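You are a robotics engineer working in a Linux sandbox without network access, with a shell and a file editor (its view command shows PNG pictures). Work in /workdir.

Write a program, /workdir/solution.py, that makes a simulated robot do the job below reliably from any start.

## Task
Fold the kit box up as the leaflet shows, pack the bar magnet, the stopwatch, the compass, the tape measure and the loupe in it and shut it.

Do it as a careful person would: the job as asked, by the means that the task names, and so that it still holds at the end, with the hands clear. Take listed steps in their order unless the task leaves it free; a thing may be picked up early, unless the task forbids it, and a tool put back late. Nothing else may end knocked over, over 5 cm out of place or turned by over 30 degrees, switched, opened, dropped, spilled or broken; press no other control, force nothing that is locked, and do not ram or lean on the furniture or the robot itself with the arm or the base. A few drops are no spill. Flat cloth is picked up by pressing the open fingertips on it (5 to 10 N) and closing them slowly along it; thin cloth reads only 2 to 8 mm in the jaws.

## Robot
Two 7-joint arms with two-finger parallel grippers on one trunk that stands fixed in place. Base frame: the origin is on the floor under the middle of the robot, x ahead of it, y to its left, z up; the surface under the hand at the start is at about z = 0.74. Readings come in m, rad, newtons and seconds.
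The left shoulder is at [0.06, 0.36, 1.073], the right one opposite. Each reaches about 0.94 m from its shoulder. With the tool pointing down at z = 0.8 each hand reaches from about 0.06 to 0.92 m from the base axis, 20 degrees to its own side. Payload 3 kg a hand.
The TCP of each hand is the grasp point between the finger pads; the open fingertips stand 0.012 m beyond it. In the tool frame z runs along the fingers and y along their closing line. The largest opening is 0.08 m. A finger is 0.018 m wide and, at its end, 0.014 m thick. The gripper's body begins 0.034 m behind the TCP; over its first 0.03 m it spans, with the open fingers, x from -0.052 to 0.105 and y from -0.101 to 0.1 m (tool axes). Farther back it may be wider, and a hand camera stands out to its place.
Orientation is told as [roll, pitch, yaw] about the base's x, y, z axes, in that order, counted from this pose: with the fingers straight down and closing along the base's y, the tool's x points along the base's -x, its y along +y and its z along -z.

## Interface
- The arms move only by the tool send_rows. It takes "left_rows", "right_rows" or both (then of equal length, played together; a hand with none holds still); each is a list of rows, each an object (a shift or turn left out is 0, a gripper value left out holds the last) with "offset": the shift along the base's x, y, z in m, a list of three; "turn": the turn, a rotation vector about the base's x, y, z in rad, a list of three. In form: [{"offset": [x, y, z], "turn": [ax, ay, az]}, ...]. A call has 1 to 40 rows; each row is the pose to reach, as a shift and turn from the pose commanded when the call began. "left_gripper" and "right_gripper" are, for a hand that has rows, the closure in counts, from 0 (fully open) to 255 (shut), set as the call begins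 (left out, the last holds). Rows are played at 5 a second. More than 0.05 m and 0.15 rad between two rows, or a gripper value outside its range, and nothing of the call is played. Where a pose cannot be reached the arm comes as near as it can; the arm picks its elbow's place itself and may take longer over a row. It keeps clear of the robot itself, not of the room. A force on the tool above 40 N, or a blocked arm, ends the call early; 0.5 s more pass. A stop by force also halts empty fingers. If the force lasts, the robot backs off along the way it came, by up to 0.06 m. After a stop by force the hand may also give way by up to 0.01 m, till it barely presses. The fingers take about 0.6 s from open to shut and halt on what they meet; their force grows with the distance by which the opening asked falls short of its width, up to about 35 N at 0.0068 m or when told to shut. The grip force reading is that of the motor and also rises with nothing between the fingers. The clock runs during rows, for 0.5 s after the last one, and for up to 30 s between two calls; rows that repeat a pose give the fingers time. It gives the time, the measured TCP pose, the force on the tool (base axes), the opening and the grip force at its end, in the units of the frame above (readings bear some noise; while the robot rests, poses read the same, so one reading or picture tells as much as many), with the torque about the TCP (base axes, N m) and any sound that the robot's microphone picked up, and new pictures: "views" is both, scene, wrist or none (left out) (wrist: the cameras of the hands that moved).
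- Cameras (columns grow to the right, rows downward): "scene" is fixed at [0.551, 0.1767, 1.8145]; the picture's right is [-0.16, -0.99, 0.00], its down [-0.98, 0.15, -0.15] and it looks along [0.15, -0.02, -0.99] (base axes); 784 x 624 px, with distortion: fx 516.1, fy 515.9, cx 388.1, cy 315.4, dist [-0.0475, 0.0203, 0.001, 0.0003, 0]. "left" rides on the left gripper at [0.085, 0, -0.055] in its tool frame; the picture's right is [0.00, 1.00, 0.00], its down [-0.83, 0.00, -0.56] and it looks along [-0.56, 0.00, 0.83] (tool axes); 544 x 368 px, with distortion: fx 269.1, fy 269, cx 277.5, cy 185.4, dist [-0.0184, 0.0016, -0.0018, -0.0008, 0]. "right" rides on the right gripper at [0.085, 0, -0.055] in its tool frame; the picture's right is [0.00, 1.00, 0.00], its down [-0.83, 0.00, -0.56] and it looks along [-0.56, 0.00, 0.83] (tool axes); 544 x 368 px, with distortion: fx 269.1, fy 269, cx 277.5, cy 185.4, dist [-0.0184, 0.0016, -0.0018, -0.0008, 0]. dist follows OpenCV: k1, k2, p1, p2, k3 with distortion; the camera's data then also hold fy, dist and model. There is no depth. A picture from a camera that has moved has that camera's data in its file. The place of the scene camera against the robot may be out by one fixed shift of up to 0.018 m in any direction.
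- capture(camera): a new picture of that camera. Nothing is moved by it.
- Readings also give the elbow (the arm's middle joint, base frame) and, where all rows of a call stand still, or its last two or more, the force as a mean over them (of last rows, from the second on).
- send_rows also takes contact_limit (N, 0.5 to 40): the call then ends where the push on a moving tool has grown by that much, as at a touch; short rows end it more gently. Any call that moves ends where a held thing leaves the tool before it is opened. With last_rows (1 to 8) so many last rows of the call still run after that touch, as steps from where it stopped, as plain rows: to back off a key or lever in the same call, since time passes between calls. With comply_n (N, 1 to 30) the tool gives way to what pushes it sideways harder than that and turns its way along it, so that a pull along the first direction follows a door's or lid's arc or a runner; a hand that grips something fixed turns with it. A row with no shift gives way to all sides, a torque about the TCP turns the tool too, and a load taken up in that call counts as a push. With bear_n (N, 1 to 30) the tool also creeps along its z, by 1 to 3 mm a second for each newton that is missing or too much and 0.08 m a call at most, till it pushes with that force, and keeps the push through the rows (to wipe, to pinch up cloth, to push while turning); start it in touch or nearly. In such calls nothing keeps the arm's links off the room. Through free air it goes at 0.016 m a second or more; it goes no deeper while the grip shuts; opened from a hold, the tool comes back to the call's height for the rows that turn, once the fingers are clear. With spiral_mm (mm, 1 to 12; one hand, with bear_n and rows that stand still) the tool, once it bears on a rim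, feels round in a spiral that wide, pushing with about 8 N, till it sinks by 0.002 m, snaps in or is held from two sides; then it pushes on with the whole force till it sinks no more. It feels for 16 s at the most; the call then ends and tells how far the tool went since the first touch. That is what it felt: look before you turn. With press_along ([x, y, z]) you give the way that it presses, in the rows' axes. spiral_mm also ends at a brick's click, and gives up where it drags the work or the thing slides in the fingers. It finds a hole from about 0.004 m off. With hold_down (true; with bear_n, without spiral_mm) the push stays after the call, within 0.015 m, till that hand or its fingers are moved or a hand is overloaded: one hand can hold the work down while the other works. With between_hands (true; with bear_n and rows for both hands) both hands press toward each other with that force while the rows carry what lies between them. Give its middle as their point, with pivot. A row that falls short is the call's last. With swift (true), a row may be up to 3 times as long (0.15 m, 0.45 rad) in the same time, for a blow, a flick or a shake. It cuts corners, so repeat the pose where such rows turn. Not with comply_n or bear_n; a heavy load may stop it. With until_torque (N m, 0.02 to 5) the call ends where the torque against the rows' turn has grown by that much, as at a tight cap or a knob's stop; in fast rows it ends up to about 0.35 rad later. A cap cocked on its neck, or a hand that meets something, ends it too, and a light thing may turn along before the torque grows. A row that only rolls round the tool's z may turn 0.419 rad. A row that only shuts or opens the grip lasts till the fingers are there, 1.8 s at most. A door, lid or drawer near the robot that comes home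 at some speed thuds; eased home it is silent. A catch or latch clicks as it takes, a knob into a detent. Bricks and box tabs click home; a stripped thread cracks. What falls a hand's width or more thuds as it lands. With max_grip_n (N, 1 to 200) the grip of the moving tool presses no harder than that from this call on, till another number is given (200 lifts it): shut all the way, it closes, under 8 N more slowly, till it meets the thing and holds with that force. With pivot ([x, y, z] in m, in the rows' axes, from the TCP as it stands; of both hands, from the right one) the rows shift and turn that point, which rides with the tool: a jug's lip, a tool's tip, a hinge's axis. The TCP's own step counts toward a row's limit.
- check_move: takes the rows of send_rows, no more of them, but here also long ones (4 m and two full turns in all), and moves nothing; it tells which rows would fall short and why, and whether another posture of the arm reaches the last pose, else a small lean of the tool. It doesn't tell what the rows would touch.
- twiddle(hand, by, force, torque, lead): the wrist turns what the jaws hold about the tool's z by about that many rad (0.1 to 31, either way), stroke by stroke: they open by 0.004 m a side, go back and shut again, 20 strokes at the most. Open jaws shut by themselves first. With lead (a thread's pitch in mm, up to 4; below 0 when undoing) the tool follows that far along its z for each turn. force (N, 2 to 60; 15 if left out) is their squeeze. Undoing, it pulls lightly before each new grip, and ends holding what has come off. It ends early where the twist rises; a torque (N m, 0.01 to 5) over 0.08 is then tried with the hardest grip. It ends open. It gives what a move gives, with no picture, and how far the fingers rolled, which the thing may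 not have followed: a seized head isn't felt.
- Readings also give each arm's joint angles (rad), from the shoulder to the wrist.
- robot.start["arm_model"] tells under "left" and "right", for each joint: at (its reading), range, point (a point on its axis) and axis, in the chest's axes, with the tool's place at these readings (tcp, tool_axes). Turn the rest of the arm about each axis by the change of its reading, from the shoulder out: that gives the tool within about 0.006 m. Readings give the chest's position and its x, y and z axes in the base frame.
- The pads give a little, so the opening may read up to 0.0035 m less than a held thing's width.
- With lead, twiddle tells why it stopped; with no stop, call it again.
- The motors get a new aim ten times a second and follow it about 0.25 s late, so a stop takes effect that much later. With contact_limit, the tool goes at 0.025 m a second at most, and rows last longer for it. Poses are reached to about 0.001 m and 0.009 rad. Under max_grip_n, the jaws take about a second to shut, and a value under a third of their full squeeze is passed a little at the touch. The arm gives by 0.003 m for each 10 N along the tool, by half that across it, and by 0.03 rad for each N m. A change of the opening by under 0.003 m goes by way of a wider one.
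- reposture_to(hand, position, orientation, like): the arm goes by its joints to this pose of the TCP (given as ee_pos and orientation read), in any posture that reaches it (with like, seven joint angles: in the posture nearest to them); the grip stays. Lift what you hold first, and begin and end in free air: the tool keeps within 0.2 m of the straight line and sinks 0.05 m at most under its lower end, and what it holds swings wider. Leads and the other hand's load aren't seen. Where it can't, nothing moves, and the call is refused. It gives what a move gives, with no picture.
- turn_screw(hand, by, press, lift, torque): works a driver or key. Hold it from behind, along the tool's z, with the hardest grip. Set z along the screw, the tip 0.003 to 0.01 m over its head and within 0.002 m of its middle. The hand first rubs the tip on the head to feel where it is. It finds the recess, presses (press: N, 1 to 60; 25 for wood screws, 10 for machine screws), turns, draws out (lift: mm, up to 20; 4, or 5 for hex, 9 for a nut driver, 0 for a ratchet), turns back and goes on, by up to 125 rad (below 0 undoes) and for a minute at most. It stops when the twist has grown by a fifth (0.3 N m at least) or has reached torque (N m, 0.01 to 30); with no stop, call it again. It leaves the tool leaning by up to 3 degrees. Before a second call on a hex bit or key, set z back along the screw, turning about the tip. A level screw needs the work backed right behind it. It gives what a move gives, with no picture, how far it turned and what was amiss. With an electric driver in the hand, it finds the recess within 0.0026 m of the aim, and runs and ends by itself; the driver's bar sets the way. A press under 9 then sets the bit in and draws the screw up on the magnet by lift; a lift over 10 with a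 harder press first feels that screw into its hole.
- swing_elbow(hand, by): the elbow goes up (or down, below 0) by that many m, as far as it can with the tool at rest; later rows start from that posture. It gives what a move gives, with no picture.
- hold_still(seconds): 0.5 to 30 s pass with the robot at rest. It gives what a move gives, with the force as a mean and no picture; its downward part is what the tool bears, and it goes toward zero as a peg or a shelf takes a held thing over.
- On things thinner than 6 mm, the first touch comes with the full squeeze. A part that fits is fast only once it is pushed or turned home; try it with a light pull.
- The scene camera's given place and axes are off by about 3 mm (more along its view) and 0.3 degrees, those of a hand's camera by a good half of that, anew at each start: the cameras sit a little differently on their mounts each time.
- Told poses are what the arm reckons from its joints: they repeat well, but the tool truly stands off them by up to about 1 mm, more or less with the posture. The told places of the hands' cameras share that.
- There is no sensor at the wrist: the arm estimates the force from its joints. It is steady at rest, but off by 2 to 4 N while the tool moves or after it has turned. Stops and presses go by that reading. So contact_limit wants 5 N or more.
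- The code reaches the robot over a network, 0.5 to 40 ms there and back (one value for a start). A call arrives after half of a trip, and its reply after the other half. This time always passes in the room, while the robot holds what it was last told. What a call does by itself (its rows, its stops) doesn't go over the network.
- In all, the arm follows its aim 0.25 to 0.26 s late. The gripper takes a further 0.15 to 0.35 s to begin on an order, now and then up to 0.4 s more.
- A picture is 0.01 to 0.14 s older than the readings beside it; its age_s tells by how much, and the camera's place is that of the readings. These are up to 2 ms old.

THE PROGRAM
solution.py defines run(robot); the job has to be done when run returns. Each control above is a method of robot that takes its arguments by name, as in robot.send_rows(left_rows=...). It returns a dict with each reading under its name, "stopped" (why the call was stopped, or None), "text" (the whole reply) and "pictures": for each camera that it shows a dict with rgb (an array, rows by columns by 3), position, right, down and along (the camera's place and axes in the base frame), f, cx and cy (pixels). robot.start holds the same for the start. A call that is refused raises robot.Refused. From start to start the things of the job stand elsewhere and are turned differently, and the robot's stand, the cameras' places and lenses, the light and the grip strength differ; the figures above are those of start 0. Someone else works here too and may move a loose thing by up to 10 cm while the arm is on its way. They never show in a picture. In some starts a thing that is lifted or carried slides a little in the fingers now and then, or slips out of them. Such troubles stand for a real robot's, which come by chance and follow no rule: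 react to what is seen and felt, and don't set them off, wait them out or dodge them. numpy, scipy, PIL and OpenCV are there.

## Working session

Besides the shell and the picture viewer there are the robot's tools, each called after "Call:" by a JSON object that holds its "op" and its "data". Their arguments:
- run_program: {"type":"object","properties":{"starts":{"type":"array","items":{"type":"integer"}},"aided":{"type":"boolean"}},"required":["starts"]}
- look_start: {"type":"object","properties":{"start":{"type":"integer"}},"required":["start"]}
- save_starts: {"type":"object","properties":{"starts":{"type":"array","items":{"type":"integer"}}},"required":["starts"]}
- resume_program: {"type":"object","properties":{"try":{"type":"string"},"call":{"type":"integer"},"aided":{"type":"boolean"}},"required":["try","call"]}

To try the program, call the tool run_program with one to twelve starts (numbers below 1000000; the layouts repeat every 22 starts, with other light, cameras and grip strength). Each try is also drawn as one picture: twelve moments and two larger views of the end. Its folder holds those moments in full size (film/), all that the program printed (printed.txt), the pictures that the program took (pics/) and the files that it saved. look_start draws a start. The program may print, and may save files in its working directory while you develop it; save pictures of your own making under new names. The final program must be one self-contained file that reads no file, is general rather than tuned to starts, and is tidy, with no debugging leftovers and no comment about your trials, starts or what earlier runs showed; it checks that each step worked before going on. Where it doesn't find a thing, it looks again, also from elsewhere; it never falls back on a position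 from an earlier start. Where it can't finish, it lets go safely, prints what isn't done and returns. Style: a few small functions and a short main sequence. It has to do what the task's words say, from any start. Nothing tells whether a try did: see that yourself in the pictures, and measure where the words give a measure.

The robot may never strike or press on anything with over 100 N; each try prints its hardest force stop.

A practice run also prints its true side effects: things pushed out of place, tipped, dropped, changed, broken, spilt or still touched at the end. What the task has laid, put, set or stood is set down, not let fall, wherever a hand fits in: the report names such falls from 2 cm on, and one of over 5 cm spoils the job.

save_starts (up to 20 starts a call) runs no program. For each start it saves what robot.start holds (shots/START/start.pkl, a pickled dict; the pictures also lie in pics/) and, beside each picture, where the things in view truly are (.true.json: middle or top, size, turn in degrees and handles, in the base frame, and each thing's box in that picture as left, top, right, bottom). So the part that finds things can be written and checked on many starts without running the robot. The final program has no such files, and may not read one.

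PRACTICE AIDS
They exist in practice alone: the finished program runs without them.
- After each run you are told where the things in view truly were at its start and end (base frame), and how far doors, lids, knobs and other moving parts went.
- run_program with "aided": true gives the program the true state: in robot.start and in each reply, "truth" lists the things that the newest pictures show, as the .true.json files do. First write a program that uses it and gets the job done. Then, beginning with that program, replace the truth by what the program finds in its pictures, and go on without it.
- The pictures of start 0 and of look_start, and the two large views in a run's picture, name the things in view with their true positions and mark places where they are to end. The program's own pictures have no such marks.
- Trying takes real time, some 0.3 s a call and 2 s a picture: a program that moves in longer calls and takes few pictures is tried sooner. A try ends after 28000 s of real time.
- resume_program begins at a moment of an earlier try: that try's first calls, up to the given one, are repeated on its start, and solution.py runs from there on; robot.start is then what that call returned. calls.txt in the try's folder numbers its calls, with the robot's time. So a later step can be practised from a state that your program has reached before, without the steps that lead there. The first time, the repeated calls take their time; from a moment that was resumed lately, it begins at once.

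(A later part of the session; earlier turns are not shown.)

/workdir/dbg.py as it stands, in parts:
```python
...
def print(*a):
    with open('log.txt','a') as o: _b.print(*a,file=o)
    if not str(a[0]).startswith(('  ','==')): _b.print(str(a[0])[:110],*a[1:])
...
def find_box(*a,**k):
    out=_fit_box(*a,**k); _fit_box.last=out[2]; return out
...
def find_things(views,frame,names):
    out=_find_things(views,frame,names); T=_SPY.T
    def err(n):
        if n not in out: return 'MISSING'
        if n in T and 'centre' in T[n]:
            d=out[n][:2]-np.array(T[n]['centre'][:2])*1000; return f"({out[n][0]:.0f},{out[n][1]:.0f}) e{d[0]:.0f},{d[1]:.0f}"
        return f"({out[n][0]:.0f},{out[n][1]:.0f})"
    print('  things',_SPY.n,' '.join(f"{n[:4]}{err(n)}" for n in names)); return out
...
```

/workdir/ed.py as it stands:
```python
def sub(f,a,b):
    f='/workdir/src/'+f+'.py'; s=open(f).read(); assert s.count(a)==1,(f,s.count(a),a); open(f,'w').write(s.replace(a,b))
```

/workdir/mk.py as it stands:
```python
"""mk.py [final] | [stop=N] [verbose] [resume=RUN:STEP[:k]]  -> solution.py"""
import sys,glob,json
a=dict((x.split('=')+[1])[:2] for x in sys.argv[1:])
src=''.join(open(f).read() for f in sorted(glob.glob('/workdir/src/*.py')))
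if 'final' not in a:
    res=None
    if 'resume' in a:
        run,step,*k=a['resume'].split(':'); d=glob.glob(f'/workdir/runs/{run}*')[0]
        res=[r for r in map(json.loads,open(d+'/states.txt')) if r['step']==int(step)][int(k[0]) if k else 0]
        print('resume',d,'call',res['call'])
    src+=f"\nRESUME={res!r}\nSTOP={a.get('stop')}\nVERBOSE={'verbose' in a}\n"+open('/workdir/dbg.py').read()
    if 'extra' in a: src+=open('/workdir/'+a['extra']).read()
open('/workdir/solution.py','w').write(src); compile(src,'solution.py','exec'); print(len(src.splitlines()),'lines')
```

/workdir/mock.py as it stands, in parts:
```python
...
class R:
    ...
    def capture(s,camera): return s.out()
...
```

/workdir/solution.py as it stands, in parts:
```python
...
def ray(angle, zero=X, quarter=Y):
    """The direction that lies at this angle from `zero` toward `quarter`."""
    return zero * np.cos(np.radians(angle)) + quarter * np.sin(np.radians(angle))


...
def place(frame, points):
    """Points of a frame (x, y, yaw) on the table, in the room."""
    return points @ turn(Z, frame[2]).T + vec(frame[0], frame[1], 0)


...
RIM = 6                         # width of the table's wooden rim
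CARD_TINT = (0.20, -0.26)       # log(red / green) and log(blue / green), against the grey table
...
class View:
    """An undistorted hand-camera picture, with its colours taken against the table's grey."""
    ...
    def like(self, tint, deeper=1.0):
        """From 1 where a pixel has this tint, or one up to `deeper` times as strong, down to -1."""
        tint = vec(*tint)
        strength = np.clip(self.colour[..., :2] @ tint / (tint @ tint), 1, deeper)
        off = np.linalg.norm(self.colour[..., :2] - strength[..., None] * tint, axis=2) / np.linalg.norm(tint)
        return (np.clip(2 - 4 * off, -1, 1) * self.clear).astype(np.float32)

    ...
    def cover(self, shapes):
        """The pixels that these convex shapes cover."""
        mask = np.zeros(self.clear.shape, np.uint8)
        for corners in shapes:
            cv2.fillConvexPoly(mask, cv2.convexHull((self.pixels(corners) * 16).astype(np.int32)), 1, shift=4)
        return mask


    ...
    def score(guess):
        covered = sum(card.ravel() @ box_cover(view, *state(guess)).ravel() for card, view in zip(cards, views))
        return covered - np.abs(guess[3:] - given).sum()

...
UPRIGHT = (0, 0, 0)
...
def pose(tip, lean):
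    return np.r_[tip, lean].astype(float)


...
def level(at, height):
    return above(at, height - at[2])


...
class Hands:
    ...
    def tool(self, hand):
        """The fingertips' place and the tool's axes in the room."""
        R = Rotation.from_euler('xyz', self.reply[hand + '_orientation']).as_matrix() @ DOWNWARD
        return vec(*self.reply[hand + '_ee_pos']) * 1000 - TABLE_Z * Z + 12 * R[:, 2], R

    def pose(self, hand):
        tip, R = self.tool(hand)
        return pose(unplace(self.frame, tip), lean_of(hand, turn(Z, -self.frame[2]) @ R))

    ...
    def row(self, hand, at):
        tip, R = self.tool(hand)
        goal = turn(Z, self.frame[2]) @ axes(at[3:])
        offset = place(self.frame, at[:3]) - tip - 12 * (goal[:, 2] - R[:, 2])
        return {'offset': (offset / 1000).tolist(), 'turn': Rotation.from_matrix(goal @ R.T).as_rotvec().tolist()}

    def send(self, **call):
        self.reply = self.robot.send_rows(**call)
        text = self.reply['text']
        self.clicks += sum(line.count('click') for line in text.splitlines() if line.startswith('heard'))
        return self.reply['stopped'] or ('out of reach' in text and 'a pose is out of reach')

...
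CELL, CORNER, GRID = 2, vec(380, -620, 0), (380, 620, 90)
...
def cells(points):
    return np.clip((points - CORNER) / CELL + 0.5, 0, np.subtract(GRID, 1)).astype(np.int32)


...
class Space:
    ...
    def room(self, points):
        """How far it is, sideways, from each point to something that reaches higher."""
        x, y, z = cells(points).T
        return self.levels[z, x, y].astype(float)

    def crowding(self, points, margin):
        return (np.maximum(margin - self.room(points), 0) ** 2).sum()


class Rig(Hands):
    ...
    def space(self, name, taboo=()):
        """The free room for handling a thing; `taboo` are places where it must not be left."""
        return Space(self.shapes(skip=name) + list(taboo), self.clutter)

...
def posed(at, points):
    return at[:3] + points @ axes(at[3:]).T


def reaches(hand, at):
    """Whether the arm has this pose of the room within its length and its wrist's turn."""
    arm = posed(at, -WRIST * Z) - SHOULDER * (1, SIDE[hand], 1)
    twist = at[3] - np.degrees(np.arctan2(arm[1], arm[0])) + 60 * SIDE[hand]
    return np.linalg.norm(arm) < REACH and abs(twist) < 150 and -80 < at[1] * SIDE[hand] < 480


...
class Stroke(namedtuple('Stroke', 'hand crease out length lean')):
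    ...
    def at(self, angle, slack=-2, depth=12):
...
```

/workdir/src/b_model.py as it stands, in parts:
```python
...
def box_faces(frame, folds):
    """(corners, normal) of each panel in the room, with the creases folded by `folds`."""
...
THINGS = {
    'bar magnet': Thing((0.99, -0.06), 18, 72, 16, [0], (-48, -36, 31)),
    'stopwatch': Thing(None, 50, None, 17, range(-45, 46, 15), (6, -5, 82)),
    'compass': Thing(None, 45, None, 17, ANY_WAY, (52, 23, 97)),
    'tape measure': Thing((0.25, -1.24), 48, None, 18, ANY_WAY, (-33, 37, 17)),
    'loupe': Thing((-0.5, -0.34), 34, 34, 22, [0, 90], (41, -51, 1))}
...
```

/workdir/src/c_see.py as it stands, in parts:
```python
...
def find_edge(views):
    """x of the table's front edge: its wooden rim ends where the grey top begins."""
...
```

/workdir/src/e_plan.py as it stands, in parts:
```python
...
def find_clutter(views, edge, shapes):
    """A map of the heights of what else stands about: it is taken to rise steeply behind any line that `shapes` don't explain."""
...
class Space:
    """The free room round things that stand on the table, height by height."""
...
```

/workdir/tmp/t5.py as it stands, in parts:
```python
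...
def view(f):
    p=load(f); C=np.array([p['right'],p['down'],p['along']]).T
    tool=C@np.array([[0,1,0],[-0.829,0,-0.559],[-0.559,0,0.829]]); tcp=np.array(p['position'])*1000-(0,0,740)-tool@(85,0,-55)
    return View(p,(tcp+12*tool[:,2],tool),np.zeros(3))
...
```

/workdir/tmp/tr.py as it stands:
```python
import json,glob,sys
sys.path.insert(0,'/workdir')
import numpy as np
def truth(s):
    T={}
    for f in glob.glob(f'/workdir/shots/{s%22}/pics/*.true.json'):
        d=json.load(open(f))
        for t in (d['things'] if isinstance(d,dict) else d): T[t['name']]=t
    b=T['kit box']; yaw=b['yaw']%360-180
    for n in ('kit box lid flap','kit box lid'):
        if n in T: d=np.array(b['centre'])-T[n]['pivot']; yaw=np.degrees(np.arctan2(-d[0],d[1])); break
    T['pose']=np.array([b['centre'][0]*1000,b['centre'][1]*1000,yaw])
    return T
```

```bash
cd /workdir; cp -r src tmp/src_ctx6; python3 - <<'E'
from ed import sub
sub('c_see',"""        return np.where(self.ground[..., 0] > edge + RIM + 4, self.like(CARD_TINT, 1.6), lit * 0.4 * self.clear).astype(np.float32)
""","""        return np.where(self.on_table(edge), self.like(CARD_TINT, 1.6), lit * 0.4 * self.clear).astype(np.float32)
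""")
sub('c_see',"""    def card(self, edge):
""","""    def on_table(self, edge):
        return self.ground[..., 0] > edge + RIM + 4

    def card(self, edge):
""")
sub('c_see',"card = view.card(edge) * (view.ground[..., 0] > edge + RIM + 4)","card = view.card(edge) * view.on_table(edge)")
sub('c_see',"""    simplex = start + 8 * np.r_[[0 * start], np.diag(steps)]
    return minimize(lambda at: -score(at), start, method='Nelder-Mead', options={'initial_simplex': simplex, 'xatol': 0.2, 'fatol': 5}).x
""","""    options = {'initial_simplex': start + 8 * np.r_[[0 * start], np.diag(steps)], 'xatol': 0.2, 'fatol': 5}
    return minimize(lambda at: -score(at), start, method='Nelder-Mead', options=options).x
""")
sub('c_see',"""def climb(score""","""def grown(mask, by):
    return cv2.dilate(mask, np.ones((2 * by + 1, 2 * by + 1)))


def climb(score""")
sub('c_see',"halo = cv2.dilate(mask, np.ones((61, 61))) - mask","halo = grown(mask, 30) - mask")
sub('c_see',"halo = cv2.dilate(mask, np.ones((3, 3)), iterations=3 + int(np.sqrt(size) / 6)) - cv2.dilate(mask, np.ones((5, 5)))","halo = grown(mask, 3 + int(np.sqrt(size) / 6)) - grown(mask, 2)")
sub('d_move',"""            stop = self.send(**{hand + '_rows': [self.row(hand, at[i]) for at in batch] for i, hand in enumerate(paths)}, **options)
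""","""            call = {hand + '_rows': [self.row(hand, at[i]) for at in batch] for i, hand in enumerate(paths)}
            stop = self.send(**call, **options)
""")
sub('d_move',"""        return [View(self.robot.capture(camera=hand)['pictures'][hand], self.tool(hand), self.mount[hand]) for hand in hands]
""","""        pictures = {hand: self.robot.capture(camera=hand)['pictures'][hand] for hand in hands}
        return [View(pictures[hand], self.tool(hand), self.mount[hand]) for hand in hands]
""")
sub('e_plan','''    """A map of the heights of what else stands about: it is taken to rise steeply behind any line that `shapes` don't explain."""''','''    """A height map of what else stands about, taken to rise steeply behind any line that `shapes` don't explain."""''')
sub('e_plan',"(cv2.dilate(view.cover(shapes), np.ones((21, 21))) | cv2.dilate(np.uint8(~view.clear), np.ones((7, 7)))) == 0","(grown(view.cover(shapes), 10) | grown(np.uint8(~view.clear), 3)) == 0")
sub('e_plan',"""            foot = cv2.convexHull(cells(corners)[:, [1, 0]].copy())
            heights = np.maximum(heights, cv2.fillConvexPoly(np.zeros(GRID[:2], np.uint8), foot, int(corners[:, 2].max() + 1.5)))
        self.levels = np.array([CELL * np.minimum(cv2.distanceTransform((heights <= z).astype(np.uint8), cv2.DIST_L2, 5), 50)
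                                for z in range(0, GRID[2] * CELL, CELL)], np.uint8)
""","""            foot, top = cv2.convexHull(cells(corners)[:, [1, 0]].copy()), int(corners[:, 2].max() + 1.5)
            heights = np.maximum(heights, cv2.fillConvexPoly(np.zeros(GRID[:2], np.uint8), foot, top))
        self.levels = np.array([CELL * np.minimum(cv2.distanceTransform(np.uint8(heights <= z), cv2.DIST_L2, 5), 50)
                                for z in range(0, GRID[2] * CELL, CELL)], np.uint8)
""")
sub('f_pack',"""            options.append((space.crowding(posed(at, shape), 12) + effort + abs(offset) * (name == 'stopwatch'), hand, at))
""","""            effort += abs(offset) * (name == 'stopwatch')
            options.append((space.crowding(posed(at, shape), 12) + effort, hand, at))
""")
sub('f_pack',"""    way = np.linspace(rig.pose(hand), goal, 20)
    free = [next((z for z in range(15, 160, 5) if space.room(posed(level(at, z), shape)).min() > 14), 160) for at in way]
    heights = maximum_filter1d(free, 5) + 12
""","""    def free_height(at):
        return next((z for z in range(15, 160, 5) if space.room(posed(level(at, z), shape)).min() > 14), 160)

    way = np.linspace(rig.pose(hand), goal, 20)
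    heights = maximum_filter1d([free_height(at) for at in way], 5) + 12
""")
sub('f_pack',"""    return min((at for at in goals if reaches(hand, at) and reaches(hand, pose(at[:3] + 20 * X, UPRIGHT))), key=cost, default=start)
""","""    goals = [at for at in goals if reaches(hand, at) and reaches(hand, pose(at[:3] + 20 * X, UPRIGHT))]
    return min(goals, key=cost, default=start)
""")
sub('f_pack',"""    taboo += [place(work, np.array(list(product((-140, x), ys, [0])))) for x, ys in ((150, (-342, 203)), (205, (-295, 150)))]
""","""    for x, ys in ((150, (-342, 203)), (205, (-295, 150))):
        taboo.append(place(work, np.array(list(product((-140, x), ys, [0])))))
""")
sub('g_fold',"""        return pose(crease + np.interp(angle, (58, 80, 112, 148), (137, 130, 130, 91)) * ray(angle, -Y, Z) - 54 * R[:, 1], lean)
""","""        radius = np.interp(angle, (58, 80, 112, 148), (137, 130, 130, 91))
        return pose(crease + radius * ray(angle, -Y, Z) - 54 * R[:, 1], lean)
""")
E
python3 mk.py final; awk 'length>120 {print FNR": "length": "$0}' solution.py; python3 mk.py verbose; cat mock.py | head -70; time python3 mock.py
```

```text
1182 lines
1269 lines
"""offline smoke test of solution.py with a kinematic fake robot: mock.py [fail-probability] [seed]"""
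import sys,os,random,numpy as np
from scipy.spatial.transform import Rotation as Ro
P=float(sys.argv[1]) if len(sys.argv)>1 else 0; random.seed(int(sys.argv[2]) if len(sys.argv)>2 else 0)
os.makedirs('/tmp/mock',exist_ok=True); os.chdir('/tmp/mock'); [os.remove(f) for f in os.listdir('.')]
G={}; exec(compile(open('/workdir/solution.py').read(),'solution.py','exec'),G)
W={'bar magnet':[740,200,-3],'stopwatch':[900,-349,50],'compass':[573,316,0],'tape measure':[918,328,0],'loupe':[660,-300,20]}
class R:
    class Refused(Exception): pass
    def __init__(s):
        s.p={'left':np.array([.54,.24,1.06]),'right':np.array([.64,-.24,1.01])}; s.r={h:Ro.identity() for h in s.p}; s.g={h:.08 for h in s.p}; s.held={}; s.t=0; s.n=0; s.start=s.out()
    def out(s,stop=None,text=''):
        o=dict(stopped=stop,text=text,time=s.t,pictures={'left':0,'right':0,'scene':0}); s.n+=1
        for h in s.p: o.update({h+'_ee_pos':list(s.p[h]),h+'_orientation':list(s.r[h].as_euler('xyz')),h+'_finger_gap':s.g[h],h+'_wrist_force':[0,0,0],h+'_gripper_force':0,h+'_elbow':[.2,.37*random.random()+.01,1.3]})
        return o
    def tip(s,h): return s.p[h]*1000+s.r[h].apply([0,0,-12])-[0,0,740]
    def send_rows(s,**k):
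        stop=None; text=''
        for h in s.p:
            rows=k.get(h+'_rows')
            if not rows: continue
            assert 1<=len(rows)<=40
            o=np.zeros(3); q=Ro.identity()
            for r in rows:
                o2=np.array(r['offset']); q2=Ro.from_rotvec(r.get('turn',[0,0,0]))
                assert np.linalg.norm(o2-o)<=.05 and (q2*q.inv()).magnitude()<=.15,(h,o2-o,(q2*q.inv()).magnitude())
                o,q=o2,q2
            s.p[h]=s.p[h]+o; s.r[h]=q*s.r[h]
            if h in s.held: W[s.held[h]][:2]=s.tip(h)[:2]
            if h+'_gripper' in k:
                c=k[h+'_gripper']; assert 0<=c<=255; s.g[h]=.08*(1-c/255); s.held.pop(h,0)
                if c==255:
                    s.g[h]=.009
                    for n,w in W.items():
                        if np.linalg.norm(s.tip(h)[:2]-w[:2])<8 and s.tip(h)[2]<20: s.g[h]=G['THINGS'][n].width/1000; s.held[h]=n
            if random.random()<P*3 and h in s.held: s.held.pop(h); s.g[h]=0; stop='the held thing left the tool'
        if k.get('bear_n')==28: text='heard: click, click'
        if random.random()<P: stop='force'
        s.t+=.5+len(rows or k.get('left_rows'))/5; return s.out(stop,text)
    def hold_still(s,seconds): assert .5<=seconds<=30; s.t+=seconds; return s.out()
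    def capture(s,camera): return s.out()
    def swing_elbow(s,hand,by): return s.out()
    def reposture_to(s,hand,position,orientation,like): s.p[hand]=np.array(position); s.r[hand]=Ro.identity(); return s.out()
G['View']=lambda *a:None
fb=lambda views,edge,folds,free=(),near=None:(np.array([700,60,8.]) if near is None else near,dict(folds),.99)
if '_fit_box' in G: G['_fit_box']=fb; G['_find_things']=lambda v,f,names:{n:np.array(W[n],float) for n in names}
else: G['find_box']=fb; G['find_things']=lambda v,f,names:{n:np.array(W[n],float) for n in names}
G['fit_box']=lambda views,edge,frame,folds,free=():(frame,folds,.99); G['find_edge']=lambda v:520.; G['find_clutter']=lambda *a:np.zeros(G['GRID'][:2],np.uint8)
r=R(); G['run'](r); print('mock done',r.n,round(r.t))
The box is folded, packed and shut.
END t 839.0000000000011 0.3680054798692461
mock done 447 839
real	0m9.429s
user	0m9.365s
sys	0m0.188s
```

```bash
cd /workdir; cat tmp/vt.py | head -40; ls runs/047_start119/pics | head -20
```

```text
from tr import *
from lib import load
exec(''.join(open(f'/workdir/src/{n}.py').read() for n in ('a_head','b_model','c_see')))
np.set_printoptions(precision=1,suppress=True,linewidth=200)
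def view(f):
    p=load(f); C=np.array([p['right'],p['down'],p['along']]).T
    tool=C@np.array([[0,1,0],[-0.829,0,-0.559],[-0.559,0,0.829]]); tcp=np.array(p['position'])*1000-(0,0,740)-tool@(85,0,-55)
    v=View(p,(tcp+12*tool[:,2],tool),np.zeros(3)); v.rgb=cv2.undistort(p['rgb'],np.array([[p['f'],0,p['cx']],[0,p['fy'],p['cy']],[0,0,1]]),np.array(p['dist'],float)); return v
def show(v,frame,folds):
    im=v.rgb[:,:,::-1].copy(); m=np.repeat(((v.card(520)+1)*127).astype(np.uint8)[...,None],3,2)
    for c,n in box_faces(frame,folds).values():
        for i in (im,m): cv2.polylines(i,[(v.pixels(c)*16).astype(np.int32)],True,(0,255,0),1,cv2.LINE_AA,4)
    return im,m
000_left.json
000_left.png
000_right.json
000_right.png
000_scene.json
000_scene.png
005_left.json
005_left.png
006_right.json
006_right.png
010_left.json
010_left.png
015_left.json
015_left.png
020_right.json
020_right.png
025_right.json
025_right.png
029_left.json
029_left.png
```

```bash
cd /workdir/tmp; cat > t7.py <<'E'
import sys; sys.path.insert(0,'/workdir')
exec(open('/workdir/tmp/vt.py').read())
exec(''.join(open(f'/workdir/src/{n}.py').read() for n in ('d_move','e_plan','f_pack')))
d='/workdir/runs/047_start119/pics/'
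vs=[view(d+'005_left.png'),view(d+'006_right.png')]
e=find_edge(vs); fr,fo,fit=find_box(vs,e,{}); print(e,fr,fit)
sp=find_things(vs,fr,THINGS); print(sp)
sh=[c for c,_ in box_faces(fr,{}).values()]
cl=find_clutter(vs,e,sh); print(cl.max(), (cl>0).mean()); S=Space(sh,cl); print(S.room(np.array([[600.,-400,5]])))
E
python3 t7.py
```

```text
517.5 [697.8  80.2  -0.9] 0.9746047
{'bar magnet': array([762.4, 378.6, -10. ]), 'stopwatch': array([ 766. , -357.8,  435. ]), 'compass': array([673.8, 327.5, 411. ]), 'tape measure': array([840.4, 360.4, -19. ]), 'loupe': array([ 598.7, -317.8,   45. ])}
250 0.13403225806451613
[100.]
```

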